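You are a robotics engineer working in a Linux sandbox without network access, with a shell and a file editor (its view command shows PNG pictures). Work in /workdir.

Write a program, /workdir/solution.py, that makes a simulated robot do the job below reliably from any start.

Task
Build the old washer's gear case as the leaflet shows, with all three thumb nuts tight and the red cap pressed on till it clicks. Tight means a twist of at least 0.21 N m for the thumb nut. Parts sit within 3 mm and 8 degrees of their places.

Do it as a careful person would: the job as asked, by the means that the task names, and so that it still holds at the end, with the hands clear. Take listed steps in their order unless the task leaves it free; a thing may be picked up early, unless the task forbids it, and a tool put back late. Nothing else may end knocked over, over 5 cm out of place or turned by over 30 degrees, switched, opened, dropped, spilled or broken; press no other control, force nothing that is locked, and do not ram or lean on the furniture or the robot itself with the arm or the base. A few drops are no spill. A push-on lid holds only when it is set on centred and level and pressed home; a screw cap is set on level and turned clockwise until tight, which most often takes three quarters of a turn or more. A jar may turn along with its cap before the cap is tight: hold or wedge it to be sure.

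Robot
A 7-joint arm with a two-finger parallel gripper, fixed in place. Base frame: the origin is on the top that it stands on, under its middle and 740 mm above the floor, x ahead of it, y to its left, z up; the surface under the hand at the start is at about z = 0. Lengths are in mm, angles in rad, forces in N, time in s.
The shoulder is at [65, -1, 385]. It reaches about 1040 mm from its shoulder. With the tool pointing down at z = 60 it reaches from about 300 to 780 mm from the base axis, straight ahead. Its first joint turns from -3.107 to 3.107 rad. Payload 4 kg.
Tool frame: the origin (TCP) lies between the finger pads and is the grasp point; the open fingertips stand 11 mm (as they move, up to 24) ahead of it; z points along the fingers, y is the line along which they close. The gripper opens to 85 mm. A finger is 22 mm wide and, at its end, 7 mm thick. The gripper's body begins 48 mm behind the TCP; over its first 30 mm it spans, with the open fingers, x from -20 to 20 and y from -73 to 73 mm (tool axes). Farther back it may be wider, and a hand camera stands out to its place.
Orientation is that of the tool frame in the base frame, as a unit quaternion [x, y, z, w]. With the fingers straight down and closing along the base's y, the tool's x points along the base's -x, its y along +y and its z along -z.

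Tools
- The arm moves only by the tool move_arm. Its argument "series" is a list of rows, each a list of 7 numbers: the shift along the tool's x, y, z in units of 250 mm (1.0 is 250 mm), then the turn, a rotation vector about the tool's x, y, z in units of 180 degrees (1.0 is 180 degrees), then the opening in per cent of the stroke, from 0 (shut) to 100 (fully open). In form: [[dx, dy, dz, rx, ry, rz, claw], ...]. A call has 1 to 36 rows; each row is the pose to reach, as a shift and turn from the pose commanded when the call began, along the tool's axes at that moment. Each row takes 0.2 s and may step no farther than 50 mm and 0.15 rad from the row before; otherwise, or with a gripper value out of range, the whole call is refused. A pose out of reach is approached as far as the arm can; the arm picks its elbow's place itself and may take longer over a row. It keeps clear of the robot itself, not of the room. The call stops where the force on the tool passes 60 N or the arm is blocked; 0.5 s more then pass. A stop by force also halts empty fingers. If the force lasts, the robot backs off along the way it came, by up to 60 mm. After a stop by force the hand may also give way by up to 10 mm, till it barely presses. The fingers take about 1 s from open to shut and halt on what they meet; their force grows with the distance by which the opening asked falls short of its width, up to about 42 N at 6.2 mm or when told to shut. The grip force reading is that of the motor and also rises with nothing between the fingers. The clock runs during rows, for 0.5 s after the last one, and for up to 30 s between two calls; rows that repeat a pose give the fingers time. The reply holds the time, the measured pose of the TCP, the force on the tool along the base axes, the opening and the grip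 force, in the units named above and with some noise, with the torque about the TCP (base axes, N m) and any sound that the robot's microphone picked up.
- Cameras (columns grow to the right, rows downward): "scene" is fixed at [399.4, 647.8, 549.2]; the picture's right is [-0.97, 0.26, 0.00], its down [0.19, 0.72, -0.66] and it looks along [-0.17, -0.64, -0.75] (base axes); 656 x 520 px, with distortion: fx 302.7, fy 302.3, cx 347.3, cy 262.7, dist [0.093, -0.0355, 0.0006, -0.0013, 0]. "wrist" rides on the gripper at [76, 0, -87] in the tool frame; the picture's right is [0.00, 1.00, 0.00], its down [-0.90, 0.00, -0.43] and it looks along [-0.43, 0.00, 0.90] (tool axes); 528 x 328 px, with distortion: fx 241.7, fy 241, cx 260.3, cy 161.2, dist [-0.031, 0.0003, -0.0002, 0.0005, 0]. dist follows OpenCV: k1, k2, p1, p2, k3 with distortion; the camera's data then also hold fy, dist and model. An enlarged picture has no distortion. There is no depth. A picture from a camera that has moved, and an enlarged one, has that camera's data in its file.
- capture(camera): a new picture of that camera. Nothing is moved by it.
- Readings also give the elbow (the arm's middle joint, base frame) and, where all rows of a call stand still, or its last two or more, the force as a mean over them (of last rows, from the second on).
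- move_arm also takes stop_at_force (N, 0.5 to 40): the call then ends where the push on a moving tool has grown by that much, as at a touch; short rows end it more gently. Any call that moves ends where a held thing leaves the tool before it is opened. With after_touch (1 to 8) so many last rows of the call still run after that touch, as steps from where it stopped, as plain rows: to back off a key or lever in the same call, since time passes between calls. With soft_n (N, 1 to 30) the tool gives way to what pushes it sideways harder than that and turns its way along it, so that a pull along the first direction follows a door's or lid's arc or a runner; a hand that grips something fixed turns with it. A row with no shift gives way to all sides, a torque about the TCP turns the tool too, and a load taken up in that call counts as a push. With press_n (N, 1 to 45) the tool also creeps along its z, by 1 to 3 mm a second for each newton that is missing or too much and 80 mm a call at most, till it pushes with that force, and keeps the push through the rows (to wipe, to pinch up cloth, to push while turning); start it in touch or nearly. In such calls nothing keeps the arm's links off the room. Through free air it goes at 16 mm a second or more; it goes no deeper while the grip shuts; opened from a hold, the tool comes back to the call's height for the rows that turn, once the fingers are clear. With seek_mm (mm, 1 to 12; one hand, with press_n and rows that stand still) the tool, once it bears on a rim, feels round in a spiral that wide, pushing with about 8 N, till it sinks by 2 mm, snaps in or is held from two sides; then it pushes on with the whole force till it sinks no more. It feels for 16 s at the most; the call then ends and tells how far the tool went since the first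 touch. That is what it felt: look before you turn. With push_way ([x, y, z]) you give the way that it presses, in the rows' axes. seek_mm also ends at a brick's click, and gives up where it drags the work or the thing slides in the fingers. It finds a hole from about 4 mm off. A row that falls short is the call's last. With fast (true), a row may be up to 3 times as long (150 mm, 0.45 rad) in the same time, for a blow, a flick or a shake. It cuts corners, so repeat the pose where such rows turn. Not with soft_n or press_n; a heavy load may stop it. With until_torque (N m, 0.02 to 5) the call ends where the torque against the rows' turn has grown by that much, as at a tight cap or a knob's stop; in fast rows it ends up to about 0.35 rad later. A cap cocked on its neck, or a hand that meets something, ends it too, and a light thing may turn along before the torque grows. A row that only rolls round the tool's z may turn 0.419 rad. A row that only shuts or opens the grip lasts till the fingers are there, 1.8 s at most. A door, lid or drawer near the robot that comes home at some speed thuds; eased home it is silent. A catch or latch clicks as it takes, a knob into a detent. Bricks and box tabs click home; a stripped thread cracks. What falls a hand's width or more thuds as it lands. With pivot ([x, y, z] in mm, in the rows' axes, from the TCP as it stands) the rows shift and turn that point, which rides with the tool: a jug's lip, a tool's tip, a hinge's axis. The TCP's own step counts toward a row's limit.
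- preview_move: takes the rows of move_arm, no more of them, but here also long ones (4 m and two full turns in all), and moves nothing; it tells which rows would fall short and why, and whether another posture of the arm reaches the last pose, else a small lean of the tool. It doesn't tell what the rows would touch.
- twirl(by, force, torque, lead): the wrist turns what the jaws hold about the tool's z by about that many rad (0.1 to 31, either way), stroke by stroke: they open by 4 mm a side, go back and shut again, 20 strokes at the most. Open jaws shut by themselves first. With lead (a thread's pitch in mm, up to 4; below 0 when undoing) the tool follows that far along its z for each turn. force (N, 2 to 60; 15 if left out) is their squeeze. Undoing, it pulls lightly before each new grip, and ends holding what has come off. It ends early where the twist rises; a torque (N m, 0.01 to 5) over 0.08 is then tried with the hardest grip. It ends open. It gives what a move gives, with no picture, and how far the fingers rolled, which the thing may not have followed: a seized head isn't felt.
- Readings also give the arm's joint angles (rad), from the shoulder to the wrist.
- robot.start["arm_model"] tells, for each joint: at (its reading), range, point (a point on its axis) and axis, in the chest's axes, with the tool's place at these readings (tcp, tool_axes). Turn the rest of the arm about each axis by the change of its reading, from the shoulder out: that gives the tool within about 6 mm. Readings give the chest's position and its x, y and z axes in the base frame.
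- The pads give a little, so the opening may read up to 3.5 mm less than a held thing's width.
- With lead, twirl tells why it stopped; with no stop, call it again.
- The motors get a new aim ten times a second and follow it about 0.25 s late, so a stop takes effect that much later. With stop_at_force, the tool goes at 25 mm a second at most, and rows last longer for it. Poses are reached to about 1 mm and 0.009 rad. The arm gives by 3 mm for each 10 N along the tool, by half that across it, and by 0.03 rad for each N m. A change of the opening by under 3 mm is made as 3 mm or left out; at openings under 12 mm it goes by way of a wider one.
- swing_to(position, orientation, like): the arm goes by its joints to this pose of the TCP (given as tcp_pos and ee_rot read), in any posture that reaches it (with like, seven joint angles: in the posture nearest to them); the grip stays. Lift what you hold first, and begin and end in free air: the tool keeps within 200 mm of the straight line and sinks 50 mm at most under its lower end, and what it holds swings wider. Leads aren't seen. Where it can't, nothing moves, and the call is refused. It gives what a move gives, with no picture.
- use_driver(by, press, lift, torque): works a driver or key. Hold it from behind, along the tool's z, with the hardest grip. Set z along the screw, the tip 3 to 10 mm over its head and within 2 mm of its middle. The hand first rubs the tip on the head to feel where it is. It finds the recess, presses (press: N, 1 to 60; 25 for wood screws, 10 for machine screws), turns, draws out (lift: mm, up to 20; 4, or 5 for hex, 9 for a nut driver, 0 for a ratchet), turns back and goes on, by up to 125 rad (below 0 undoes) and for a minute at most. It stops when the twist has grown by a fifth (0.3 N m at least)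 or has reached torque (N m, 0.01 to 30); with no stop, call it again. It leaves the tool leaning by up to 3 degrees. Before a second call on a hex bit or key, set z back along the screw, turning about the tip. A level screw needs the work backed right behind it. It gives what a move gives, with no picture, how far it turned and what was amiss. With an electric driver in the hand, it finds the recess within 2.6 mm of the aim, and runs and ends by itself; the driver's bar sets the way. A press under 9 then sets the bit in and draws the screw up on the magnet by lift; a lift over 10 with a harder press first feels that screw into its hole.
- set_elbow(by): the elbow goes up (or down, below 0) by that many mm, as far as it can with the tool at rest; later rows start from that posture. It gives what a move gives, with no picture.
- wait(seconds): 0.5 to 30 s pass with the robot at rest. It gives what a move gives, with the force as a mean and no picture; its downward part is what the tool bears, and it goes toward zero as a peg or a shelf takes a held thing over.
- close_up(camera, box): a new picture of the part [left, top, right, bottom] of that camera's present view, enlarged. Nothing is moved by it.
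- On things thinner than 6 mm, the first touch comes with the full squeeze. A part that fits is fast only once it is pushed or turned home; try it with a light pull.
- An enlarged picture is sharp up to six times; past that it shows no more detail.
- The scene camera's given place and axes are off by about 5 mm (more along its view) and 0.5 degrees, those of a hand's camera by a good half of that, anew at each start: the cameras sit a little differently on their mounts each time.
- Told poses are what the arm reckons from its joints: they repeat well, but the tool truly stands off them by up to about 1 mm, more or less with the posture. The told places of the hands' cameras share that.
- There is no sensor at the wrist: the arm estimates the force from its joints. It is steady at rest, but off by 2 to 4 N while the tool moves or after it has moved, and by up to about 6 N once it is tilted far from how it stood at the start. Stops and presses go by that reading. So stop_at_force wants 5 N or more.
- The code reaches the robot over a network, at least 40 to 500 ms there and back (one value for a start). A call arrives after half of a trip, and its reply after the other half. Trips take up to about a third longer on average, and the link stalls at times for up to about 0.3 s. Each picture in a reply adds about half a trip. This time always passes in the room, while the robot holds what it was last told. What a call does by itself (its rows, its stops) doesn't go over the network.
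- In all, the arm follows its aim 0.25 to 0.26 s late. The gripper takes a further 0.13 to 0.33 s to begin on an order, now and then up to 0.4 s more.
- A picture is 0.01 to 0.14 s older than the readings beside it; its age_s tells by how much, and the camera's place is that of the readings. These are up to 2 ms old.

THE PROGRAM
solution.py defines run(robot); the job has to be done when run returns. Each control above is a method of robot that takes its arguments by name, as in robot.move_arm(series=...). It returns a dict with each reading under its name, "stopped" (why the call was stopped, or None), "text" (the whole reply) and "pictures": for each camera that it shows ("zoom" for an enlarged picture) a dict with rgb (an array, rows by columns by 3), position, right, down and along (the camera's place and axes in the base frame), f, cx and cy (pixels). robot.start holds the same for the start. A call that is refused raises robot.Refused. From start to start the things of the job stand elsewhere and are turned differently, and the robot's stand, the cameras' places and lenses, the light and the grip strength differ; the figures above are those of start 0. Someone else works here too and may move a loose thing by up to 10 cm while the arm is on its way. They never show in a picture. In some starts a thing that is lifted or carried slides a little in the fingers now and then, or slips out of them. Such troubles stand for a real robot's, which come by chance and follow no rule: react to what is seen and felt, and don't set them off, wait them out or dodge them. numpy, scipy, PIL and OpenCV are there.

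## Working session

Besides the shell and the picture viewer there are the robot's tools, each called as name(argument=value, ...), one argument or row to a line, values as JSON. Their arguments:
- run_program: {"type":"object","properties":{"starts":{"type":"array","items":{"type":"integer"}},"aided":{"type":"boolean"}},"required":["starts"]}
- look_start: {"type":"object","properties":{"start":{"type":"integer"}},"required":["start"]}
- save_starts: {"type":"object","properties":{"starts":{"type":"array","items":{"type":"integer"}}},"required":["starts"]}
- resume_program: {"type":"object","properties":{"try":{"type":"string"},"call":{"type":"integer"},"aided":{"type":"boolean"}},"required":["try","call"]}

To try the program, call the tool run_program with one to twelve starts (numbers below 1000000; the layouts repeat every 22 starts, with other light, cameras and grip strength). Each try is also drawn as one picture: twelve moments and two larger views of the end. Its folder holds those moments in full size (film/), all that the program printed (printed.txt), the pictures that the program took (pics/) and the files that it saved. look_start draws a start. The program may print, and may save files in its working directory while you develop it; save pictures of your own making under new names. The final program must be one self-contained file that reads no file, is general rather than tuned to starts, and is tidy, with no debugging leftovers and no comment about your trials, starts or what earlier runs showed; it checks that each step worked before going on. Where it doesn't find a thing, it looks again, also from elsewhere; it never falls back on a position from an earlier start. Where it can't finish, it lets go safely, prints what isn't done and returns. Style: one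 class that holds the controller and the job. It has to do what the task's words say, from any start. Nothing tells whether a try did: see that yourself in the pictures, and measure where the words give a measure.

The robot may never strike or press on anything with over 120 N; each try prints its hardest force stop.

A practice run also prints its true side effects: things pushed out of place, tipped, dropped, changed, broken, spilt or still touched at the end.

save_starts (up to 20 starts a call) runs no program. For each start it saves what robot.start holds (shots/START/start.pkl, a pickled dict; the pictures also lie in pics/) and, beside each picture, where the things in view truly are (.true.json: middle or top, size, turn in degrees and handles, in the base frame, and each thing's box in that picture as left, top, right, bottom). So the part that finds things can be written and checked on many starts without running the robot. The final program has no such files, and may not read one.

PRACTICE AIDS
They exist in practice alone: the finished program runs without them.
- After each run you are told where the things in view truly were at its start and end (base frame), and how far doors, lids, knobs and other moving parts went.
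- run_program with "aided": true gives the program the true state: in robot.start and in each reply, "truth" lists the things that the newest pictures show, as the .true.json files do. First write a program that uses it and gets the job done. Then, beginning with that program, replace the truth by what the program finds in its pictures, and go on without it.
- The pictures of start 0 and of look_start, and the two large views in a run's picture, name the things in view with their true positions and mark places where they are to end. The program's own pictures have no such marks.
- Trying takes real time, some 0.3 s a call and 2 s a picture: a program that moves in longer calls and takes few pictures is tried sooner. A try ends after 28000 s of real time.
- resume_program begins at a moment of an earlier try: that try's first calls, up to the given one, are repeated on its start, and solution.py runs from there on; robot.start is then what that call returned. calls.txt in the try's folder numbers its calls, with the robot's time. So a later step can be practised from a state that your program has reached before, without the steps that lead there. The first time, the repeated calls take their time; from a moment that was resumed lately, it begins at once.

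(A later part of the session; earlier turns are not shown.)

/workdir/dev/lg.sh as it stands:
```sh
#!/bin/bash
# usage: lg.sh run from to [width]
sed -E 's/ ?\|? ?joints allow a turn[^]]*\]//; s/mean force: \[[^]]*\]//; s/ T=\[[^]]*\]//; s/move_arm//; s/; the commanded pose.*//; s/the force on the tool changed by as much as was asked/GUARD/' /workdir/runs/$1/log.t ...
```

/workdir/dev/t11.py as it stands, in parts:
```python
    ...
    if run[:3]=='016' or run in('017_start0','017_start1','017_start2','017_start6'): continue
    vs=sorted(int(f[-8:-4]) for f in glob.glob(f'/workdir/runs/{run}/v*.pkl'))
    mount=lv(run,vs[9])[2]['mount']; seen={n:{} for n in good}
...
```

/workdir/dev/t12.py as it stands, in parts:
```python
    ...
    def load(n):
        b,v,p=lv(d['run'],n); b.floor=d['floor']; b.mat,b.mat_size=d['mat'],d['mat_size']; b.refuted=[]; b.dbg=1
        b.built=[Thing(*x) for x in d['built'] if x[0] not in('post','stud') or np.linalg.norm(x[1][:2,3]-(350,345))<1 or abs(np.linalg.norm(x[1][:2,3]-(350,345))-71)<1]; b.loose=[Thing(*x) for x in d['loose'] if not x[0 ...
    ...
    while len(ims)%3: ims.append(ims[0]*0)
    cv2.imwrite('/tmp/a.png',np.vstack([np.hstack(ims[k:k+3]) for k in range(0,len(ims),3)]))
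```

run_program(
  starts=[0,1,2,3,4,8],
  aided=true,
)

```text
start 0: the program ran to its end; ended at 1472 s after 495 calls; force stops 0; side effects: none; picture: runs/019_start0/film.png
truly, at the start (base frame, mm): thrust bearing middle [478.0, 472.0, 20.0], turned -180.0 degrees; thrust bearing middle [528.0, 472.0, 20.0], turned -180.0 degrees; flanged bush middle [485.0, 415.0, 26.0], turned -180.0 degrees; planet gear middle [215.0, 465.0, 21.0], turned -180.0 degrees; flanged bush middle [540.0, 415.0, 26.0], turned -180.0 degrees; planet gear middle [153.0, 465.0, 21.0], turned -180.0 degrees; flanged bush middle [595.0, 415.0, 26.0], turned -180.0 degrees; planet gear middle [91.0, 465.0, 21.0], turned -180.0 degrees; flanged bush middle [650.0, 415.0, 26.0], turned -180.0 degrees; planet gear middle [29.0, 465.0, 21.0], turned -180.0 degrees; sun gear shaft middle [485.0, 340.0, 51.0], turned -180.0 degrees; ring gear middle [615.0, 298.0, 27.0], turned -180.0 degrees; gear case cover middle [160.0, 303.0, 19.0], turned 180.0 degrees; shaft seal middle [25.0, 270.0, 20.0], turned -180.0 degrees; belt pulley middle [28.0, 345.0, 16.0], turned -180.0 degrees; thumb nut middle [585.0, 472.0, 16.0], turned -180.0 degrees
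truly, at the end (base frame, mm): thrust bearing middle [350.0, 345.0, 27.0], turned 180.0 degrees; thrust bearing middle [528.0, 472.0, 20.0], turned -180.0 degrees; flanged bush middle [87.0, 430.0, 26.0], turned -85.0 degrees; planet gear middle [350.0, 377.0, 45.0], turned 176.0 degrees; flanged bush middle [350.0, 377.0, 40.0], turned 179.0 degrees; planet gear middle [141.0, 474.0, 21.0], turned -167.0 degrees; flanged bush middle [595.0, 415.0, 26.0], turned -180.0 degrees; planet gear middle [91.0, 465.0, 21.0], turned -180.0 degrees; flanged bush middle [650.0, 415.0, 26.0], turned -180.0 degrees; planet gear middle [29.0, 465.0, 21.0], turned -180.0 degrees; sun gear shaft middle [351.0, 345.0, 75.0], turned 52.0 degrees; ring gear middle [615.0, 298.0, 27.0], turned -180.0 degrees; gear case cover middle [160.0, 303.0, 19.0], turned 180.0 degrees; shaft seal middle [25.0, 270.0, 20.0], turned -180.0 degrees; belt pulley middle [28.0, 345.0, 16.0], turned -180.0 degrees; thumb nut middle [412.0, 381.0, 80.0], turned 7.0 degrees
bush: forced drop
planet: a pose was out of reach
sun: forced drop
sun: the fingers met something beside it
sun: it is no longer where it was
sun: it is no longer where it was
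sun: it is no longer where it was
sun: it is no longer where it was
sun: stopped in row 14: the arm was blocked (upper arm on something outside); the commanded pose is now the measured one
sun: it is no longer where it was
nut: forced drop
cap: it is no longer where it was
cap: forced drop
cap: the fingers met something beside it
cap: a pose was out of reach
cap: a pose was out of reach
cap: it is no longer where it was
cap: a pose was out of reach
cap: it is no longer where it was
cap: a pose was out of reach
cap: it is no longer where it was
cap: a pose was out of reach
cap: it is no longer where it was
cap: a pose was out of reach
cap: it is no longer where it was
cap: a pose was out of reach
cap: it is no longer where it was
Not finished: the cap could not be fitted. Still to be fitted: 1 bearing, 3 bush, 3 planet, 1 ring, 1 cover, 2 nut, 1 seal, 1 pulley, 1 cap.

start 1: the program ran to its end; ended at 369 s after 169 calls; force stops 0; side effects: none; picture: runs/019_start1/film.png
truly, at the start (base frame, mm): thrust bearing middle [478.0, 472.0, 20.0], turned -180.0 degrees; thrust bearing middle [528.0, 472.0, 20.0], turned -180.0 degrees; flanged bush middle [485.0, 415.0, 26.0], turned -180.0 degrees; planet gear middle [215.0, 465.0, 21.0], turned -180.0 degrees; flanged bush middle [540.0, 415.0, 26.0], turned -180.0 degrees; planet gear middle [153.0, 465.0, 21.0], turned -180.0 degrees; flanged bush middle [595.0, 415.0, 26.0], turned -180.0 degrees; planet gear middle [91.0, 465.0, 21.0], turned -180.0 degrees; flanged bush middle [650.0, 415.0, 26.0], turned -180.0 degrees; planet gear middle [29.0, 465.0, 21.0], turned -180.0 degrees; sun gear shaft middle [485.0, 340.0, 51.0], turned -180.0 degrees; ring gear middle [615.0, 298.0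, 27.0], turned -180.0 degrees; gear case cover middle [160.0, 303.0, 19.0], turned 180.0 degrees; shaft seal middle [25.0, 270.0, 20.0], turned -180.0 degrees; belt pulley middle [28.0, 345.0, 16.0], turned -180.0 degrees; thumb nut middle [585.0, 472.0, 16.0], turned -180.0 degrees
truly, at the end (base frame, mm): thrust bearing middle [350.0, 345.0, 27.0], turned -180.0 degrees; flanged bush middle [92.0, 297.0, 26.0], turned -176.0 degrees; planet gear middle [329.0, 366.0, 38.0], turned -101.0 degrees; flanged bush middle [382.0, 345.0, 40.0], turned 135.0 degrees; planet gear middle [153.0, 465.0, 21.0], turned 180.0 degrees; planet gear middle [91.0, 465.0, 21.0], turned 180.0 degrees; flanged bush middle [650.0, 415.0, 26.0], turned -180.0 degrees; planet gear middle [29.0, 465.0, 21.0], turned 180.0 degrees; ring gear middle [615.0, 298.0, 27.0], turned -180.0 degrees; gear case cover middle [160.0, 303.0, 19.0], turned 180.0 degrees; shaft seal middle [25.0, 270.0, 20.0], turned 180.0 degrees; belt pulley middle [28.0, 345.0, 16.0], turned 180.0 degrees; thumb nut middle [685.0, 472.0, 16.0], turned -180.0 degrees; shaft cap middle [490.0, 265.0, 16.0], turned 180.0 degrees; gear case base middle [350.0, 345.0, 45.0], turned -180.0 degrees; green work board middle [350.0, 360.0, 9.0], turned -180.0 degrees
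bush: forced drop
planet: forced drop
planet: the fingers met something beside it
planet: the fingers met something beside it
planet: the fingers met something beside it
planet: the fingers met something beside it
planet: the fingers met something beside it
planet: the fingers met something beside it
planet: the fingers met something beside it
planet: the fingers met something beside it
planet: the fingers met something beside it
planet: the fingers met something beside it
planet: the fingers met something beside it
planet: the fingers met something beside it
planet: the fingers met something beside it
planet: the fingers met something beside it
planet: the fingers met something beside it
Not finished: the planet could not be fitted. Still to be fitted: 1 bearing, 3 bush, 4 planet, 1 sun, 1 ring, 1 cover, 3 nut, 1 seal, 1 pulley, 1 cap.

start 2: the program ran to its end; ended at 955 s after 357 calls; force stops 0; side effects: none; picture: runs/019_start2/film.png
truly, at the start (base frame, mm): thrust bearing middle [478.0, 472.0, 20.0], turned -180.0 degrees; thrust bearing middle [528.0, 472.0, 20.0], turned -180.0 degrees; flanged bush middle [485.0, 415.0, 26.0], turned -180.0 degrees; planet gear middle [215.0, 465.0, 21.0], turned -180.0 degrees; flanged bush middle [540.0, 415.0, 26.0], turned -180.0 degrees; planet gear middle [153.0, 465.0, 21.0], turned -180.0 degrees; flanged bush middle [595.0, 415.0, 26.0], turned -180.0 degrees; planet gear middle [91.0, 465.0, 21.0], turned -180.0 degrees; flanged bush middle [650.0, 415.0, 26.0], turned -180.0 degrees; planet gear middle [29.0, 465.0, 21.0], turned -180.0 degrees; sun gear shaft middle [485.0, 340.0, 51.0], turned -180.0 degrees; ring gear middle [615.0, 298.0, 27.0], turned -180.0 degrees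; gear case cover middle [160.0, 303.0, 19.0], turned 180.0 degrees; shaft seal middle [25.0, 270.0, 20.0], turned -180.0 degrees; belt pulley middle [28.0, 345.0, 16.0], turned -180.0 degrees; thumb nut middle [585.0, 472.0, 16.0], turned -180.0 degrees
truly, at the end (base frame, mm): thrust bearing middle [528.0, 472.0, 20.0], turned -180.0 degrees; flanged bush middle [113.0, 372.0, 28.0], turned 86.0 degrees; planet gear middle [382.0, 346.0, 45.0], turned 172.0 degrees; flanged bush middle [382.0, 345.0, 40.0], turned 134.0 degrees; planet gear middle [153.0, 465.0, 21.0], turned -180.0 degrees; flanged bush middle [595.0, 415.0, 26.0], turned -180.0 degrees; planet gear middle [91.0, 465.0, 21.0], turned -180.0 degrees; flanged bush middle [650.0, 415.0, 26.0], turned -180.0 degrees; planet gear middle [29.0, 465.0, 21.0], turned -180.0 degrees; sun gear shaft middle [350.0, 345.0, 75.0], turned 106.0 degrees; ring gear middle [615.0, 298.0, 27.0], turned -180.0 degrees; gear case cover middle [160.0, 303.0, 19.0], turned -180.0 degrees; shaft seal middle [25.0, 270.0, 20.0], turned -180.0 degrees; belt pulley middle [28.0, 345.0, 16.0], turned -180.0 degrees; thumb nut middle [412.0, 381.0, 80.0], turned 103.0 degrees; thumb nut middle [635.0, 472.0, 16.0], turned -180.0 degrees
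bush: forced drop
planet: stopped in row 7: the held thing left the tool; the commanded pose is now the measured one
sun: forced drop
sun: it is no longer where it was
sun: it is no longer where it was
sun: it is no longer where it was
sun: it is no longer where it was
sun: it is no longer where it was
sun: it is no longer where it was
sun: it is no longer where it was
sun: stopped in row 4: the held thing left the tool; the commanded pose is now the measured one
nut: forced drop
nut: the fingers did not close on it
nut: it is no longer where it was
cap: forced drop
The gear case is built: the thumb nuts are tight and the cap has clicked.

start 3: the program ran to its end; ended at 1217 s after 414 calls; force stops 0; side effects: none; picture: runs/019_start3/film.png
truly, at the start (base frame, mm): thrust bearing middle [478.0, 472.0, 20.0], turned -180.0 degrees; thrust bearing middle [528.0, 472.0, 20.0], turned -180.0 degrees; flanged bush middle [485.0, 415.0, 26.0], turned -180.0 degrees; planet gear middle [215.0, 465.0, 21.0], turned -180.0 degrees; flanged bush middle [540.0, 415.0, 26.0], turned -180.0 degrees; planet gear middle [153.0, 465.0, 21.0], turned -180.0 degrees; flanged bush middle [595.0, 415.0, 26.0], turned -180.0 degrees; planet gear middle [91.0, 465.0, 21.0], turned -180.0 degrees; flanged bush middle [650.0, 415.0, 26.0], turned -180.0 degrees; planet gear middle [29.0, 465.0, 21.0], turned -180.0 degrees; sun gear shaft middle [485.0, 340.0, 51.0], turned -180.0 degrees; ring gear middle [615.0, 298.0, 27.0], turned -180.0 degrees; gear case cover middle [160.0, 303.0, 19.0], turned 180.0 degrees; shaft seal middle [25.0, 270.0, 20.0], turned -180.0 degrees; belt pulley middle [28.0, 345.0, 16.0], turned -180.0 degrees; thumb nut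 middle [585.0, 472.0, 16.0], turned -180.0 degrees
truly, at the end (base frame, mm): thrust bearing middle [528.0, 472.0, 20.0], turned -180.0 degrees; flanged bush middle [350.0, 376.0, 40.0], turned -54.0 degrees; planet gear middle [350.0, 377.0, 45.0], turned 70.0 degrees; flanged bush middle [540.0, 415.0, 26.0], turned -180.0 degrees; planet gear middle [153.0, 465.0, 21.0], turned -180.0 degrees; flanged bush middle [595.0, 415.0, 26.0], turned -180.0 degrees; planet gear middle [91.0, 465.0, 21.0], turned -180.0 degrees; flanged bush middle [650.0, 415.0, 26.0], turned -180.0 degrees; planet gear middle [29.0, 465.0, 21.0], turned -180.0 degrees; sun gear shaft middle [350.0, 345.0, 75.0], turned 120.0 degrees; ring gear middle [615.0, 298.0, 27.0], turned -180.0 degrees; gear case cover middle [160.0, 303.0, 19.0], turned 180.0 degrees; shaft seal middle [25.0, 270.0, 20.0], turned -180.0 degrees; belt pulley middle [28.0, 345.0, 16.0], turned -180.0 degrees; thumb nut middle [412.0, 381.0, 80.0], turned -43.0 degrees; thumb nut middle [635.0, 472.0, 16.0], turned -180.0 degrees
bearing: stopped in row 6: the held thing left the tool; the commanded pose is now the measured one
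bush: forced drop
planet: forced drop
sun: forced drop
While looking for the sun: a pose was out of reach
sun: it was not found
nut: forced drop
cap: forced drop
cap: a pose was out of reach
The gear case is built: the thumb nuts are tight and the cap has clicked.

start 4: the program ran to its end; ended at 475 s after 269 calls; force stops 14, the hardest at 64 N; side effects: none; picture: runs/019_start4/film.png
truly, at the start (base frame, mm): thrust bearing middle [478.0, 472.0, 20.0], turned -180.0 degrees; thrust bearing middle [528.0, 472.0, 20.0], turned -180.0 degrees; flanged bush middle [485.0, 415.0, 26.0], turned -180.0 degrees; planet gear middle [215.0, 465.0, 21.0], turned -180.0 degrees; flanged bush middle [540.0, 415.0, 26.0], turned -180.0 degrees; planet gear middle [153.0, 465.0, 21.0], turned -180.0 degrees; flanged bush middle [595.0, 415.0, 26.0], turned -180.0 degrees; planet gear middle [91.0, 465.0, 21.0], turned -180.0 degrees; flanged bush middle [650.0, 415.0, 26.0], turned -180.0 degrees; planet gear middle [29.0, 465.0, 21.0], turned -180.0 degrees; sun gear shaft middle [485.0, 340.0, 51.0], turned -180.0 degrees; ring gear middle [615.0, 298.0, 27.0], turned -180.0 degrees; gear case cover middle [160.0, 303.0, 19.0], turned 180.0 degrees; shaft seal middle [25.0, 270.0, 20.0], turned -180.0 degrees; belt pulley middle [28.0, 345.0, 16.0], turned -180.0 degrees; thumb nut middle [585.0, 472.0, 16.0], turned -180.0 degrees
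truly, at the end (base frame, mm): thrust bearing middle [352.0, 348.0, 27.0], turned -179.0 degrees; thrust bearing middle [528.0, 473.0, 20.0], turned -180.0 degrees; flanged bush middle [374.0, 326.0, 31.0], turned 158.0 degrees; planet gear middle [215.0, 465.0, 21.0], turned -180.0 degrees; flanged bush middle [384.0, 348.0, 54.0], turned 133.0 degrees; planet gear middle [153.0, 465.0, 21.0], turned -180.0 degrees; flanged bush middle [595.0, 415.0, 26.0], turned -180.0 degrees; planet gear middle [91.0, 465.0, 21.0], turned -180.0 degrees; flanged bush middle [650.0, 415.0, 26.0], turned -180.0 degrees; planet gear middle [29.0, 465.0, 21.0], turned -180.0 degrees; sun gear shaft middle [485.0, 340.0, 51.0], turned -180.0 degrees; ring gear middle [615.0, 298.0, 27.0], turned -180.0 degrees; gear case cover middle [160.0, 303.0, 19.0], turned -180.0 degrees; shaft seal middle [25.0, 270.0, 20.0], turned -180.0 degrees; belt pulley middle [28.0, 345.0, 16.0], turned -180.0 degrees; thumb nut middle [585.0, 472.0, 16.0], turned -180.0 degrees
bearing: stopped in row 1: the held thing left the tool; the commanded pose is now the measured one
bush: forced drop
bush: stopped in row 2: the force on the tool passed its limit at 63 N (the readings are from after the stop); the commanded pose is now the measured one
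bush: stopped in row 2: the force on the tool passed its limit at 63 N (the readings are from after the stop); the commanded pose is now the measured one
bush: stopped in row 2: the force on the tool passed its limit at 60 N (the readings are from after the stop); the commanded pose is now the measured one
bush: stopped in row 2: the force on the tool passed its limit at 62 N (the readings are from after the stop); the commanded pose is now the measured one
bush: stopped in row 2: the force on the tool passed its limit at 62 N (the readings are from after the stop); the commanded pose is now the measured one
bush: stopped in row 2: the force on the tool passed its limit at 62 N (the readings are from after the stop); the commanded pose is now the measured one
bush: stopped in row 2: the force on the tool passed its limit at 63 N (the readings are from after the stop); the commanded pose is now the measured one
bush: stopped in row 2: the force on the tool passed its limit at 62 N (the readings are from after the stop); the commanded pose is now the measured one
bush: stopped in row 2: the force on the tool passed its limit at 62 N (the readings are from after the stop); the commanded pose is now the measured one
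bush: stopped in row 2: the force on the tool passed its limit at 62 N (the readings are from after the stop); the commanded pose is now the measured one
bush: stopped in row 2: the force on the tool passed its limit at 61 N (the readings are from after the stop); the commanded pose is now the measured one
bush: stopped in row 2: the force on the tool passed its limit at 64 N (the readings are from after the stop); the commanded pose is now the measured one
bush: stopped in row 2: the force on the tool passed its limit at 63 N (the readings are from after the stop); the commanded pose is now the measured one
bush: stopped in row 2: the force on the tool passed its limit at 63 N (the readings are from after the stop); the commanded pose is now the measured one
Not finished: the bush could not be fitted. Still to be fitted: 1 bearing, 4 bush, 4 planet, 1 sun, 1 ring, 1 cover, 3 nut, 1 seal, 1 pulley, 1 cap.

start 8: the program ran to its end; ended at 652 s after 245 calls; force stops 1, the hardest at 62 N; side effects: none; picture: runs/019_start8/film.png
truly, at the start (base frame, mm): thrust bearing middle [478.0, 472.0, 20.0], turned -180.0 degrees; thrust bearing middle [528.0, 472.0, 20.0], turned -180.0 degrees; flanged bush middle [485.0, 415.0, 26.0], turned -180.0 degrees; planet gear middle [215.0, 465.0, 21.0], turned -180.0 degrees; flanged bush middle [540.0, 415.0, 26.0], turned -180.0 degrees; planet gear middle [153.0, 465.0, 21.0], turned -180.0 degrees; flanged bush middle [595.0, 415.0, 26.0], turned -180.0 degrees; planet gear middle [91.0, 465.0, 21.0], turned -180.0 degrees; flanged bush middle [650.0, 415.0, 26.0], turned -180.0 degrees; planet gear middle [29.0, 465.0, 21.0], turned -180.0 degrees; sun gear shaft middle [485.0, 340.0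, 51.0], turned -180.0 degrees; ring gear middle [615.0, 298.0, 27.0], turned -180.0 degrees; gear case cover middle [160.0, 303.0, 19.0], turned 180.0 degrees; shaft seal middle [25.0, 270.0, 20.0], turned -180.0 degrees; belt pulley middle [28.0, 345.0, 16.0], turned -180.0 degrees; thumb nut middle [585.0, 472.0, 16.0], turned -180.0 degrees
truly, at the end (base frame, mm): thrust bearing middle [351.0, 346.0, 27.0], turned -180.0 degrees; thrust bearing middle [528.0, 472.0, 20.0], turned -180.0 degrees; planet gear middle [382.0, 346.0, 45.0], turned 171.0 degrees; flanged bush middle [540.0, 415.0, 26.0], turned -180.0 degrees; planet gear middle [153.0, 465.0, 21.0], turned -180.0 degrees; flanged bush middle [595.0, 415.0, 26.0], turned -180.0 degrees; planet gear middle [91.0, 465.0, 21.0], turned -180.0 degrees; flanged bush middle [650.0, 415.0, 26.0], turned -180.0 degrees; planet gear middle [29.0, 465.0, 21.0], turned -180.0 degrees; sun gear shaft middle [260.0, 288.0, 19.0], turned 69.0 degrees; ring gear middle [615.0, 298.0, 27.0], turned -180.0 degrees; gear case cover middle [160.0, 303.0, 19.0], turned 180.0 degrees; shaft seal middle [25.0, 270.0, 20.0], turned -180.0 degrees; belt pulley middle [28.0, 345.0, 16.0], turned -180.0 degrees; thumb nut middle [585.0, 472.0, 16.0], turned -180.0 degrees; thumb nut middle [635.0, 472.0, 16.0], turned -180.0 degrees
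bearing: stopped in row 1: the held thing left the tool; the commanded pose is now the measured one
bush: forced drop
planet: forced drop
planet: stopped in row 1: the force on the tool passed its limit at 62 N (the readings are from after the stop); the commanded pose is now the measured one
sun: forced drop
sun: the fingers met something beside it
sun: the fingers met something beside it
sun: the fingers met something beside it
sun: the fingers met something beside it
sun: the fingers met something beside it
sun: the fingers met something beside it
sun: the fingers met something beside it
sun: the fingers met something beside it
sun: the fingers met something beside it
sun: the fingers met something beside it
sun: the fingers met something beside it
sun: the fingers met something beside it
sun: the fingers met something beside it
sun: the fingers met something beside it
sun: the fingers met something beside it
Not finished: the sun could not be fitted. Still to be fitted: 1 bearing, 3 bush, 3 planet, 1 sun, 1 ring, 1 cover, 3 nut, 1 seal, 1 pulley, 1 cap.
```

```bash
cd /workdir && cat > dev/ev.sh <<'E'
#!/bin/bash
# usage: ev.sh run from to [width] : events only
awk -v a=$2 -v b=$3 '/^#/{n=substr($1,2)+0; next} n>=a && n<=b && !/take_stock|-> pick|-> sight|^ +\[/{print n, $0}' /workdir/runs/$1/log.txt | sed -E 's/ +/ /g; s/; the commanded.*//; s/ head [-0-9.]*//' | cut -c1-${4:-190}
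E
chmod +x dev/ev.sh; dev/ev.sh 019_start4 50 135 | head -50; echo; dev/ev.sh 019_start1 105 140 | head -40
```

```text
55 -> press True
57 fit height_on bearing [350.55, 346.06, 21.95] axis [0.007, -0.002] score 0.69 tint [0.86, 0.0] d=[0.2, 1.0, 0.3]
57 -> height_on 0.26695037289564993
57 == install 2 bush at call 57 t=91 real=142
59 fit recognise bush [485.66, 414.67, 7.43] axis [0.0, 0.0] score 0.84 tint [0.86, 0.0] d=[0.5, 0.4, -0.3]
59 -> locate bush 485,414,8 0.58 => bush 486,415,8 0.78
67 DD bush base [367.0, 295.0, 148.0] [([372.0, 324.0, 31.0], 97)]
69 -> fallen 69 [367.0, 295.0, 8.0] bush 371,331,19 0.20 ax[0.86, -0.48, 0.17]; bush 369,313,44 0.35 ax[0.14, 0.26, -0.96]; bush 362,327,17 0.26 ax[0.51, -0.82, 0.24]; bush 380,349,16 0.18 a
69 -> fallen 69 [350.0, 345.0, 22.0] bush 369,312,39 0.35 ax[0.14, 0.24, -0.96]; bush 364,325,8 0.26 ax[0.47, -0.85, 0.25]; bush 378,335,52 0.21 ax[-0.96, 0.28, -0.1]
69 -> fallen 69 [350.0, 345.0, 44.0] bush 368,336,48 0.27 ax[0.97, -0.25, 0.05]; bush 369,313,43 0.35 ax[0.15, 0.28, -0.95]; bush 378,336,53 0.21 ax[-0.96, 0.28, -0.1]
69 -> fallen 69 [350.0, 345.0, 66.0] bush 368,336,50 0.27 ax[0.97, -0.25, 0.05]; bush 378,336,53 0.21 ax[-0.96, 0.28, -0.1]; bush 370,327,101 0.21 ax[0.07, 0.14, -0.99]
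71 fit recognise bush [367.22, 331.29, 39.42] axis [0.968, -0.247] score 0.27 tint [0.35, 0.18] d=[-0.4, -5.0, -11.0]
72 fit recognise bush [367.71, 332.2, 31.37] axis [0.968, -0.247] score 0.35 tint [0.35, 0.11] d=[0.1, -4.0, -19.1]
72 -> locate bush 368,336,50 0.27 ax[0.97, -0.25, 0.05] => None
74 fit recognise bush [368.31, 336.14, 40.06] axis [0.968, -0.246] score 0.29 tint [0.34, 0.11] d=[0.6, -0.0, -8.4]
75 fit recognise bush [367.66, 332.43, 32.44] axis [0.968, -0.246] score 0.39 tint [0.35, 0.11] d=[-0.1, -3.7, -16.0]
75 -> locate bush 368,336,48 0.27 ax[0.97, -0.25, 0.05] => None
77 fit recognise bush [360.28, 330.4, 83.84] axis [0.073, 0.135] score 0.17 tint [0.34, 0.18] d=[-9.5, 3.9, -17.1]
78 fit recognise bush [366.56, 334.44, 104.53] axis [0.073, 0.135] score 0.23 tint [0.41, 0.14] d=[-3.2, 7.9, 3.6]
78 -> locate bush 370,327,101 0.21 ax[0.07, 0.14, -0.99] => None
80 -> fallen 80 [367.0, 295.0, 8.0] bush 372,311,41 0.26 ax[-0.14, 0.51, -0.85]; bush 370,334,20 0.21 ax[0.92, -0.36, -0.17]; bush 366,328,19 0.20 ax[0.77, -0.62, -0.13]; bush 368,309,32 0.3
80 -> fallen 80 [350.0, 345.0, 22.0] bush 378,332,58 0.24 ax[0.88, -0.45, -0.17]; bush 365,307,26 0.47 ax[0.25, 0.96, -0.15]; bush 388,326,57 0.19 ax[-0.96, -0.02, 0.26]
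80 -> fallen 80 [350.0, 345.0, 44.0] bush 378,331,55 0.22 ax[0.91, -0.27, -0.31]; bush 380,307,66 0.30 ax[0.15, 0.91, -0.38]; bush 384,325,46 0.19 ax[-0.94, 0.22, 0.28]; bush 374,316,34 0.16
80 -> fallen 80 [350.0, 345.0, 66.0] bush 378,331,57 0.22 ax[0.91, -0.27, -0.31]; bush 377,320,39 0.15 ax[-0.92, 0.26, 0.29]; bush 382,333,89 0.21 ax[0.47, -0.88, -0.02]
82 fit recognise bush [373.7, 304.27, 34.66] axis [0.15, 0.912] score 0.25 tint [0.7, 0.21] d=[-5.9, -2.5, -31.5]
83 fit recognise bush [373.46, 305.33, 36.4] axis [0.15, 0.912] score 0.29 tint [0.63, 0.18] d=[-6.2, -1.5, -29.8]
83 -> locate bush 380,307,66 0.30 ax[0.15, 0.91, -0.38] => None
85 fit recognise bush [368.06, 328.45, 34.61] axis [0.876, -0.451] score 0.16 tint [0.38, 0.3] d=[-9.8, -3.6, -23.0]
86 fit recognise bush [367.5, 327.08, 31.42] axis [0.876, -0.451] score 0.22 tint [0.37, 0.3] d=[-10.3, -4.9, -26.2]
86 -> locate bush 378,332,58 0.24 ax[0.88, -0.45, -0.17] => None
88 fit recognise bush [370.64, 321.21, 25.97] axis [0.911, -0.267] score 0.12 tint [0.35, 0.47] d=[-7.1, -10.0, -29.2]
89 fit recognise bush [370.56, 321.89, 27.2] axis [0.911, -0.267] score 0.22 tint [0.3, 0.47] d=[-7.2, -9.3, -28.0]
89 -> locate bush 378,331,55 0.22 ax[0.91, -0.27, -0.31] => None
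91 -> fallen 91 [350.0, 345.0, 8.0] bush 374,332,38 0.25 ax[-0.55, 0.42, -0.73]; bush 377,311,16 0.30 ax[-0.09, 0.82, 0.56]; bush 366,332,37 0.18 ax[0.65, 0.31, -0.69]
91 -> fallen 91 [350.0, 345.0, 22.0] bush 374,332,37 0.25 ax[-0.55, 0.42, -0.73]; bush 372,306,24 0.39 ax[0.22, 0.98, 0.0]
91 -> fallen 91 [350.0, 345.0, 44.0] bush 372,306,24 0.35 ax[0.26, 0.96, -0.1]
91 -> fallen 91 [350.0, 345.0, 66.0] 
93 -> fallen 93 [598.0, 353.0, 8.0] 
95 -> fallen 95 [348.0, 348.0, 8.0] bush 369,315,42 0.39 ax[0.25, 0.42, -0.87]; bush 380,321,18 0.17 ax[-0.99, 0.0, -0.11]; bush 379,327,23 0.24 ax[-0.93, 0.27, -0.24]; bush 526,418,44 0.29 
95 -> fallen 95 [350.0, 345.0, 22.0] bush 369,315,41 0.39 ax[0.25, 0.41, -0.88]; bush 380,321,18 0.18 ax[-1.0, -0.0, -0.1]; bush 357,339,48 0.27 ax[0.37, -0.86, 0.36]; bush 377,335,45 0.22 a
95 -> fallen 95 [350.0, 345.0, 44.0] bush 378,329,41 0.17 ax[-0.99, -0.01, -0.13]; bush 357,339,48 0.27 ax[0.37, -0.86, 0.36]; bush 377,336,46 0.23 ax[-0.95, 0.25, -0.2]
95 -> fallen 95 [350.0, 345.0, 66.0] bush 378,329,40 0.17 ax[-0.99, -0.0, -0.12]
97 fit recognise bush [354.69, 339.17, 40.36] axis [0.371, -0.856] score 0.13 tint [0.49, 0.03] d=[-2.7, -0.3, -7.3]
98 fit recognise bush [353.88, 338.28, 39.1] axis [0.371, -0.856] score 0.25 tint [0.42, 0.03] d=[-3.5, -1.2, -8.6]
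98 -> locate bush 357,339,48 0.27 ax[0.37, -0.86, 0.36] => None
100 fit recognise bush [358.43, 340.06, 40.49] axis [0.371, -0.856] score 0.15 tint [0.65, 0.1] d=[1.0, 0.6, -7.2]
101 fit recognise bush [353.93, 338.83, 40.28] axis [0.371, -0.856] score 0.24 tint [0.42, 0.03] d=[-3.5, -0.7, -7.4]
101 -> locate bush 357,339,48 0.27 ax[0.37, -0.86, 0.36] => None
103 -> fallen 103 [98.0, 344.0, 8.0] 
105 -> fallen 105 [626.0, 260.0, 8.0] bush 558,109,17 0.23 ax[1.0, -0.04, -0.02]; bush 605,138,18 0.23 ax[-1.0, 0.01, -0.0]; bush 605,138,18 0.23 ax[-1.0, 0.01, -0.0]

105 fit recognise planet [322.7, 357.07, 44.83] axis [0.511, 0.74] score 0.54 tint [0.82, 0.11] d=[-0.2, -0.3, -0.8]
105 -> locate planet 323,357,46 0.51 ax[0.51, 0.74, -0.44] => planet 323,357,45 0.50 ax[0.51, 0.73, -0.45]
107 !! pick: Setback the fingers met something beside it
110 fit recognise planet [322.77, 357.24, 45.45] axis [0.512, 0.734] score 0.60 tint [0.82, 0.03] d=[0.1, 0.2, 0.6]
110 -> locate planet 323,357,45 0.50 ax[0.51, 0.73, -0.45] => planet 323,357,45 0.53 ax[0.51, 0.73, -0.45]
112 !! pick: Setback the fingers met something beside it
115 fit recognise planet [322.82, 357.13, 45.55] axis [0.512, 0.734] score 0.56 tint [0.82, 0.03] d=[0.0, -0.1, 0.1]
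115 -> locate planet 323,357,45 0.53 ax[0.51, 0.73, -0.45] => planet 323,357,46 0.50 ax[0.51, 0.74, -0.44]
117 !! pick: Setback the fingers met something beside it
120 fit recognise planet [322.89, 357.23, 45.37] axis [0.513, 0.739] score 0.60 tint [0.82, 0.18] d=[0.1, -0.0, -0.4]
120 -> locate planet 323,357,46 0.50 ax[0.51, 0.74, -0.44] => planet 323,357,45 0.49 ax[0.51, 0.74, -0.44]
122 !! pick: Setback the fingers met something beside it
125 fit recognise planet [322.93, 357.12, 45.32] axis [0.513, 0.739] score 0.61 tint [0.82, 0.14] d=[0.0, -0.1, -0.1]
125 -> locate planet 323,357,45 0.49 ax[0.51, 0.74, -0.44] => planet 323,357,45 0.53 ax[0.51, 0.74, -0.44]
127 !! pick: Setback the fingers met something beside it
130 fit recognise planet [322.74, 357.11, 45.5] axis [0.511, 0.739] score 0.59 tint [0.82, 0.17] d=[-0.2, -0.0, 0.2]
130 -> locate planet 323,357,45 0.53 ax[0.51, 0.74, -0.44] => planet 323,357,45 0.49 ax[0.51, 0.74, -0.44]
132 !! pick: Setback the fingers met something beside it
135 fit recognise planet [322.79, 357.03, 45.69] axis [0.511, 0.739] score 0.58 tint [0.82, 0.07] d=[0.1, -0.1, 0.2]
135 -> locate planet 323,357,45 0.49 ax[0.51, 0.74, -0.44] => planet 323,357,46 0.53 ax[0.51, 0.74, -0.44]
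137 !! pick: Setback the fingers met something beside it
140 fit recognise planet [322.99, 357.22, 45.37] axis [0.511, 0.74] score 0.59 tint [0.91, 0.07] d=[0.2, 0.2, -0.3]
140 -> locate planet 323,357,46 0.53 ax[0.51, 0.74, -0.44] => planet 323,357,45 0.54 ax[0.51, 0.74, -0.44]
```

```bash
cd /workdir && cat > dev/vs.py <<'E'
import sys,pickle,cv2,numpy as np
# usage: vs.py cols width run:n ...   (nearest stored view at or after n)
import glob
cols,w=int(sys.argv[1]),int(sys.argv[2]); ims=[]
for a in sys.argv[3:]:
    run,ns=a.split(':')
    for n in ns.split(','):
        f=[f for f in sorted(glob.glob(f'/workdir/runs/{run}/v*.pkl')) if int(f[-8:-4])>=int(n)][0]
        im=cv2.resize(pickle.load(open(f,'rb'))['rgb'][:,:,::-1],(w,int(w*328/528)),interpolation=cv2.INTER_AREA if w<528 else cv2.INTER_CUBIC)
        cv2.putText(im,run[4:]+' '+f[-8:-4],(4,16),0,.5,(0,0,255),1); ims.append(im)
while len(ims)%cols: ims.append(ims[0]*0)
cv2.imwrite('/tmp/a.png',np.vstack([np.hstack(ims[k:k+cols]) for k in range(0,len(ims),cols)]))
E
n8=$(grep -B1 -m1 "pick: Setback the fingers met" runs/019_start8/log.txt | head -1 | cut -d' ' -f1 | tr -d '#'); echo $n8; python dev/vs.py 3 480 019_start4:69,71,80,91 019_start1:110 019_start8:$((n8-3)); dev/lg.sh 019_start1 105 108 170; dev/lg.sh 019_start8 $((n8-4)) $((n8+6)) 170
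```

```text
157
   fit recognise planet [322.7, 357.07, 44.83] axis [0.511, 0.74] head -55.6 score 0.54 tint [0.82, 0.11] d=[-0.2, -0.3, -0.8]
  -> locate planet 323,357,46 0.51 ax[0.51, 0.74, -0.44] => planet 323,357,45 0.50 ax[0.51, 0.73, -0.45]
#106 t=206 r=4 [15] travel<pick  p=[331.2, 368.4, 132.4] F=[1.1, 3.8, 0.6] gap=43.6 gf=0.0 j7=0.01 
#107 t=210 r=6 [15] pick<_pick {'stop_at_force': 10} p=[331.9, 369.8, 64.8] F=[0.7, 3.0, 0.5] gap=43.6 gf=0.0 j7=0.01 stopped in row 15: GUARD
  !! pick: Setback the fingers met something beside it
#108 t=211 r=3 [2] withdraw<regroup  p=[330.1, 368.3, 131.3] F=[1.1, 0.4, -1.6] gap=43.6 gf=0.0 j7=0.00 
#153 t=344 r=3 [3] travel<locate  p=[259.7, 287.0, 81.9] F=[0.0, -2.0, -0.4] gap=30.4 gf=0.1 j7=0.47 stops so far: 1, the hardest at 62 N
   fit recognise sun [221.7, 304.8, 24.27] axis [0.907, -0.401] head 85.1 score 0.64 tint [0.94, 0.3] d=[-0.2, 0.1, -0.1]
  -> locate sun 222,305,24 0.60 ax[0.91, -0.4, -0.13] => sun 222,305,25 0.53 ax[0.91, -0.4, -0.14]
#155 t=353 r=6 [22] travel<pick  p=[292.5, 273.8, 120.7] F=[0.4, -1.5, 0.3] gap=39.6 gf=0.1 j7=-0.50 stops so far: 1, the hardest at 62 N
#156 t=355 r=1 [3] travel<pick  p=[292.7, 273.7, 122.2] F=[0.5, -2.6, 0.5] gap=39.6 gf=0.0 j7=-0.37 stops so far: 1, the hardest at 62 N
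#157 t=359 r=5 [18] pick<_pick {'stop_at_force': 10} p=[292.9, 274.4, 46.7] F=[1.8, -2.2, 1.2] gap=39.6 gf=0.2 j7=-0.25 stops so far: 1, the hardest at 62 N | stopped in 
  !! pick: Setback the fingers met something beside it
#158 t=360 r=3 [2] withdraw<regroup  p=[292.3, 274.0, 121.2] F=[1.8, -1.5, 1.5] gap=39.6 gf=0.0 j7=-0.38 stops so far: 1, the hardest at 62 N
#159 t=366 r=4 [22] travel<locate  p=[260.9, 288.1, 117.3] F=[-0.3, -1.0, 0.5] gap=30.4 gf=0.0 j7=0.44 stops so far: 1, the hardest at 62 N
#160 t=367 r=1 [3] travel<locate  p=[259.9, 287.9, 80.6] F=[-0.5, -1.6, 0.7] gap=30.4 gf=0.1 j7=0.42 stops so far: 1, the hardest at 62 N
   fit recognise sun [221.51, 304.96, 24.4] axis [0.905, -0.402] head 85.6 score 0.64 tint [0.93, 0.3] d=[-0.2, -0.0, -0.3]
  -> locate sun 222,305,25 0.53 ax[0.91, -0.4, -0.14] => sun 221,305,25 0.53 ax[0.91, -0.4, -0.13]
#162 t=376 r=5 [22] travel<pick  p=[293.3, 274.0, 120.6] F=[-0.4, -3.0, 0.2] gap=39.6 gf=0.0 j7=-0.52 stops so far: 1, the hardest at 62 N
#163 t=377 r=1 [3] travel<pick  p=[293.1, 274.4, 122.3] F=[-0.6, -2.8, 0.8] gap=39.6 gf=0.0 j7=-0.38 stops so far: 1, the hardest at 62 N
```

View /tmp/a.png

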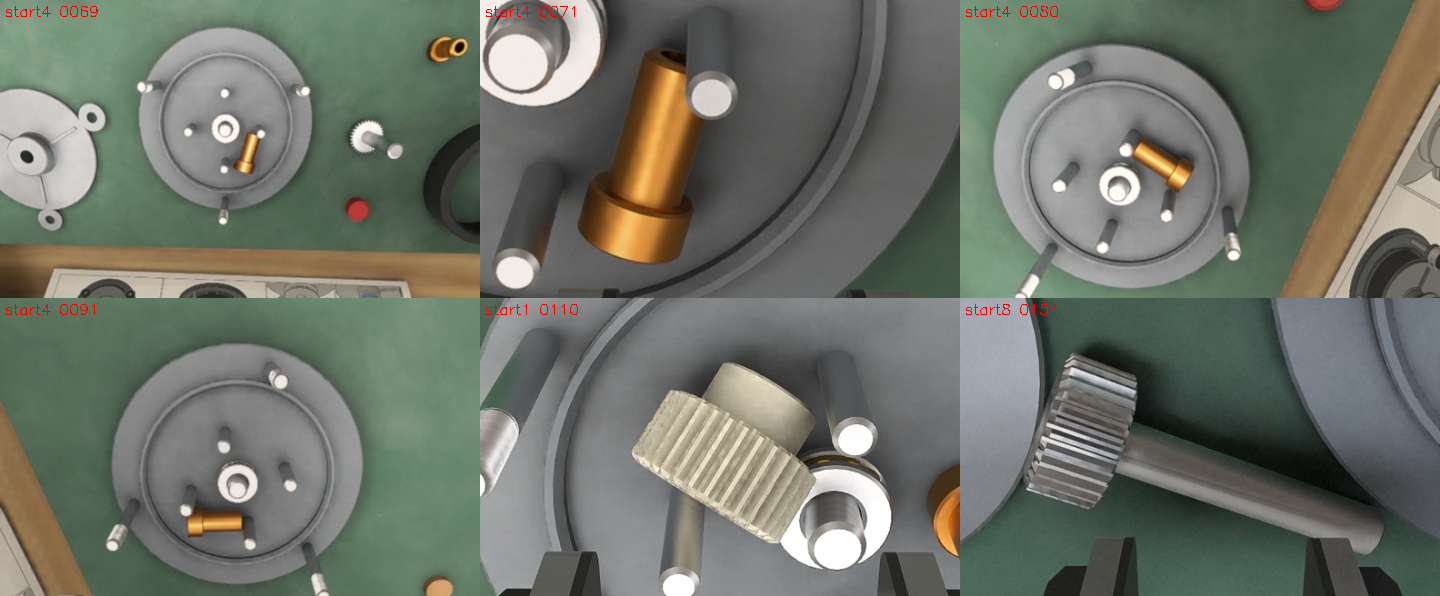

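```bash
cd /workdir && for r in 0 2 3; do echo "=== $r"; dev/ev.sh 019_start$r 0 999 150 | grep -E "DD|SD|locate|!!|== inst|untwist" | sed -E 's/ -> locate//' | awk '/install 4/{p=1} p' | head -$((r==0?48:30)); done
```

```text
=== 0
114 == install 4 sun at call 114 t=221 real=361
116 sun 485,340,7 0.56 => sun 485,339,7 0.37
126 DD sun mat [186.0, 381.0, 92.0] [([209.0, 378.0, 21.0], 94)]
136 sun 371,342,90 0.27 ax[-0.62, 0.22, 0.75] => None
139 sun 388,333,66 0.27 ax[-0.64, 0.16, 0.75] => None
142 sun 369,336,88 0.27 ax[-0.61, 0.26, 0.75] => None
146 sun 177,405,19 0.32 ax[0.77, -0.64, -0.01] => sun 177,405,23 0.48 ax[0.76, -0.65, -0.05]
149 sun 177,405,23 0.48 ax[0.76, -0.65, -0.05] => sun 177,406,23 0.44 ax[0.75, -0.65, -0.08]
151 !! pick: Setback the fingers met something beside it
155 sun 177,406,23 0.44 ax[0.75, -0.65, -0.08] => None
155 !! pick: Setback it is no longer where it was
164 sun 374,343,93 0.27 ax[-0.58, 0.23, 0.78] => None
167 sun 363,315,79 0.25 ax[-0.6, 0.31, 0.73] => None
170 sun 362,315,80 0.25 ax[-0.6, 0.31, 0.73] => None
174 sun 176,405,16 0.34 ax[0.78, -0.63, 0.05] => sun 178,405,23 0.47 ax[0.76, -0.65, -0.05]
177 sun 178,405,23 0.47 ax[0.76, -0.65, -0.05] => None
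177 !! pick: Setback it is no longer where it was
185 sun 178,406,23 0.37 ax[0.75, -0.65, -0.08] => sun 177,405,23 0.46 ax[0.75, -0.66, -0.08]
188 sun 177,405,23 0.46 ax[0.75, -0.66, -0.08] => None
188 !! pick: Setback it is no longer where it was
197 sun 375,342,90 0.26 ax[-0.54, 0.29, 0.79] => None
200 sun 349,293,61 0.25 ax[-0.07, 0.62, 0.78] => None
203 sun 374,322,76 0.25 ax[-0.29, 0.6, 0.75] => None
207 sun 177,406,21 0.33 ax[0.75, -0.65, -0.06] => sun 178,405,23 0.47 ax[0.76, -0.65, -0.05]
210 sun 178,405,23 0.47 ax[0.76, -0.65, -0.05] => None
210 !! pick: Setback it is no longer where it was
219 sun 366,349,107 0.28 ax[-0.63, 0.17, 0.76] => None
222 sun 390,336,69 0.27 ax[-0.62, 0.15, 0.77] => None
225 sun 363,333,97 0.26 ax[-0.57, 0.29, 0.76] => None
230 sun 176,405,16 0.33 ax[0.77, -0.63, 0.03] => sun 178,406,23 0.45 ax[0.76, -0.65, -0.05]
233 sun 178,406,23 0.45 ax[0.76, -0.65, -0.05] => sun 177,406,23 0.42 ax[0.76, -0.65, -0.05]
236 SD sun slant 1.62
242 SD sun slant 1.63
250 SD done [234.8, 420.56, 129.78, 2.62, 1.08] [([204.0, 441.0, 19.0], 97)]
255 sun 251,407,15 1.00 ax[-0.43, 0.31, 0.85] => None
255 !! pick: Setback it is no longer where it was
264 sun 242,419,25 0.46 ax[-0.86, 0.5, -0.14] => sun 241,422,28 0.40 ax[-0.86, 0.47, -0.18]
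267 sun 241,422,28 0.40 ax[-0.86, 0.47, -0.18] => sun 241,420,24 0.42 ax[-0.86, 0.5, -0.13]
270 SD sun slant 1.07
279 SD done [211.85, 455.56, 129.64, -0.26, 1.07] []
283 sun 233,450,8 1.00 => sun 233,455,8 0.46
310 == install 5 nut at call 310 t=989 real=1631
312 nut 585,471,7 0.80 => nut 585,471,7 0.62
322 DD nut mat [546.0, 402.0, 41.0] []
328 nut 569,384,7 0.71 => nut 570,384,7 0.65
344 == install 6 cap at call 344 t=1060 real=1731
347 cap 490,265,7 0.70 => None
347 !! pick: Setback it is no longer where it was
=== 2
108 == install 4 sun at call 108 t=203 real=291
110 sun 486,339,8 0.54 => sun 485,339,8 0.45
118 DD sun base [301.0, 397.0, 177.0] [([247.0, 447.0, 19.0], 97)]
126 sun 278,417,24 0.46 ax[-0.68, 0.72, -0.11] => sun 278,418,26 0.43 ax[-0.69, 0.71, -0.14]
129 sun 278,418,26 0.43 ax[-0.69, 0.71, -0.14] => None
129 !! pick: Setback it is no longer where it was
137 sun 278,420,37 0.45 ax[-0.68, 0.68, -0.27] => sun 278,418,27 0.40 ax[-0.7, 0.7, -0.15]
140 sun 278,418,27 0.40 ax[-0.7, 0.7, -0.15] => None
140 !! pick: Setback it is no longer where it was
148 sun 277,416,17 0.37 ax[-0.68, 0.73, -0.01] => sun 278,418,27 0.41 ax[-0.69, 0.7, -0.15]
151 sun 278,418,27 0.41 ax[-0.69, 0.7, -0.15] => None
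151 !! pick: Setback it is no longer where it was
159 sun 277,416,21 0.39 ax[-0.69, 0.72, -0.08] => sun 278,417,24 0.40 ax[-0.69, 0.72, -0.1]
162 sun 278,417,24 0.40 ax[-0.69, 0.72, -0.1] => None
162 !! pick: Setback it is no longer where it was
170 sun 277,419,36 0.49 ax[-0.68, 0.68, -0.27] => sun 277,418,27 0.42 ax[-0.69, 0.7, -0.15]
173 sun 277,418,27 0.42 ax[-0.69, 0.7, -0.15] => None
173 !! pick: Setback it is no longer where it was
181 sun 276,418,23 0.41 ax[-0.67, 0.74, 0.04] => sun 278,417,24 0.38 ax[-0.69, 0.72, -0.1]
184 sun 278,417,24 0.38 ax[-0.69, 0.72, -0.1] => None
184 !! pick: Setback it is no longer where it was
192 sun 278,416,22 0.38 ax[-0.69, 0.72, -0.09] => sun 278,418,27 0.41 ax[-0.69, 0.7, -0.16]
195 sun 278,418,27 0.41 ax[-0.69, 0.7, -0.16] => None
195 !! pick: Setback it is no longer where it was
203 sun 277,416,22 0.38 ax[-0.69, 0.72, -0.1] => sun 278,418,26 0.40 ax[-0.69, 0.71, -0.14]
205 sun 278,418,26 0.40 ax[-0.69, 0.71, -0.14] => sun 278,420,29 0.37 ax[-0.7, 0.69, -0.19]
208 SD sun slant 1.13
217 SD done [279.99, 464.07, 129.43, 0.79, 1.0] []
220 sun 296,480,7 1.00 => sun 291,479,8 0.48
224 !! sight: Setback stopped in row 4: the held thing left the tool
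=== 3
126 == install 4 sun at call 126 t=236 real=349
128 sun 485,340,8 0.33 => sun 486,339,8 0.43
136 DD sun base [338.0, 384.0, 176.0] [([289.0, 403.0, 27.0], 108)]
145 sun 328,404,86 0.22 ax[0.21, 0.09, 0.97] => None
148 sun 322,391,36 0.21 ax[0.32, 0.03, 0.95] => None
151 sun 324,364,61 0.21 ax[0.28, 0.44, 0.85] => None
156 sun 336,405,70 0.22 ax[0.49, -0.19, 0.85] => None
159 sun 336,360,63 0.21 ax[-0.57, 0.82, -0.04] => None
162 sun 318,330,82 0.20 ax[0.35, 0.52, 0.78] => None
167 sun 311,398,61 0.21 ax[0.09, -0.52, 0.85] => None
174 sun 347,349,58 0.22 ax[0.07, 0.51, 0.86] => None
177 sun 347,348,58 0.21 ax[0.08, 0.51, 0.86] => None
180 sun 347,349,58 0.21 ax[0.07, 0.51, 0.86] => None
187 !! locate: Setback a pose was out of reach
190 -> untwist None
195 sun 349,311,89 0.28 ax[-0.48, 0.65, 0.59] => None
198 sun 392,348,107 0.23 ax[-0.13, 0.78, 0.61] => None
201 sun 382,387,67 0.21 ax[-0.49, 0.3, 0.82] => None
206 sun 312,397,57 0.30 ax[0.37, -0.36, 0.85] => None
209 sun 345,340,43 0.26 ax[-0.02, 0.33, 0.94] => None
212 sun 383,369,41 0.25 ax[-0.47, 0.0, 0.88] => None
216 !! pick: Setback it was not found
225 sun 306,412,48 0.23 ax[0.49, -0.18, 0.85] => None
228 sun 317,401,55 0.21 ax[0.37, -0.01, 0.93] => None
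231 sun 317,400,54 0.21 ax[0.37, -0.02, 0.93] => None
235 sun 315,372,38 0.32 ax[-0.62, 0.73, -0.3] => sun 315,373,42 0.39 ax[-0.6, 0.72, -0.34]
237 sun 315,373,42 0.39 ax[-0.6, 0.72, -0.34] => sun 315,372,40 0.37 ax[-0.6, 0.73, -0.33]
240 SD sun slant 1.27
248 SD done [250.49, 430.15, 131.13, 2.62, 1.08] []
252 sun 247,435,11 1.00 ax[-0.18, 0.07, 0.98] => sun 245,436,8 0.48
```

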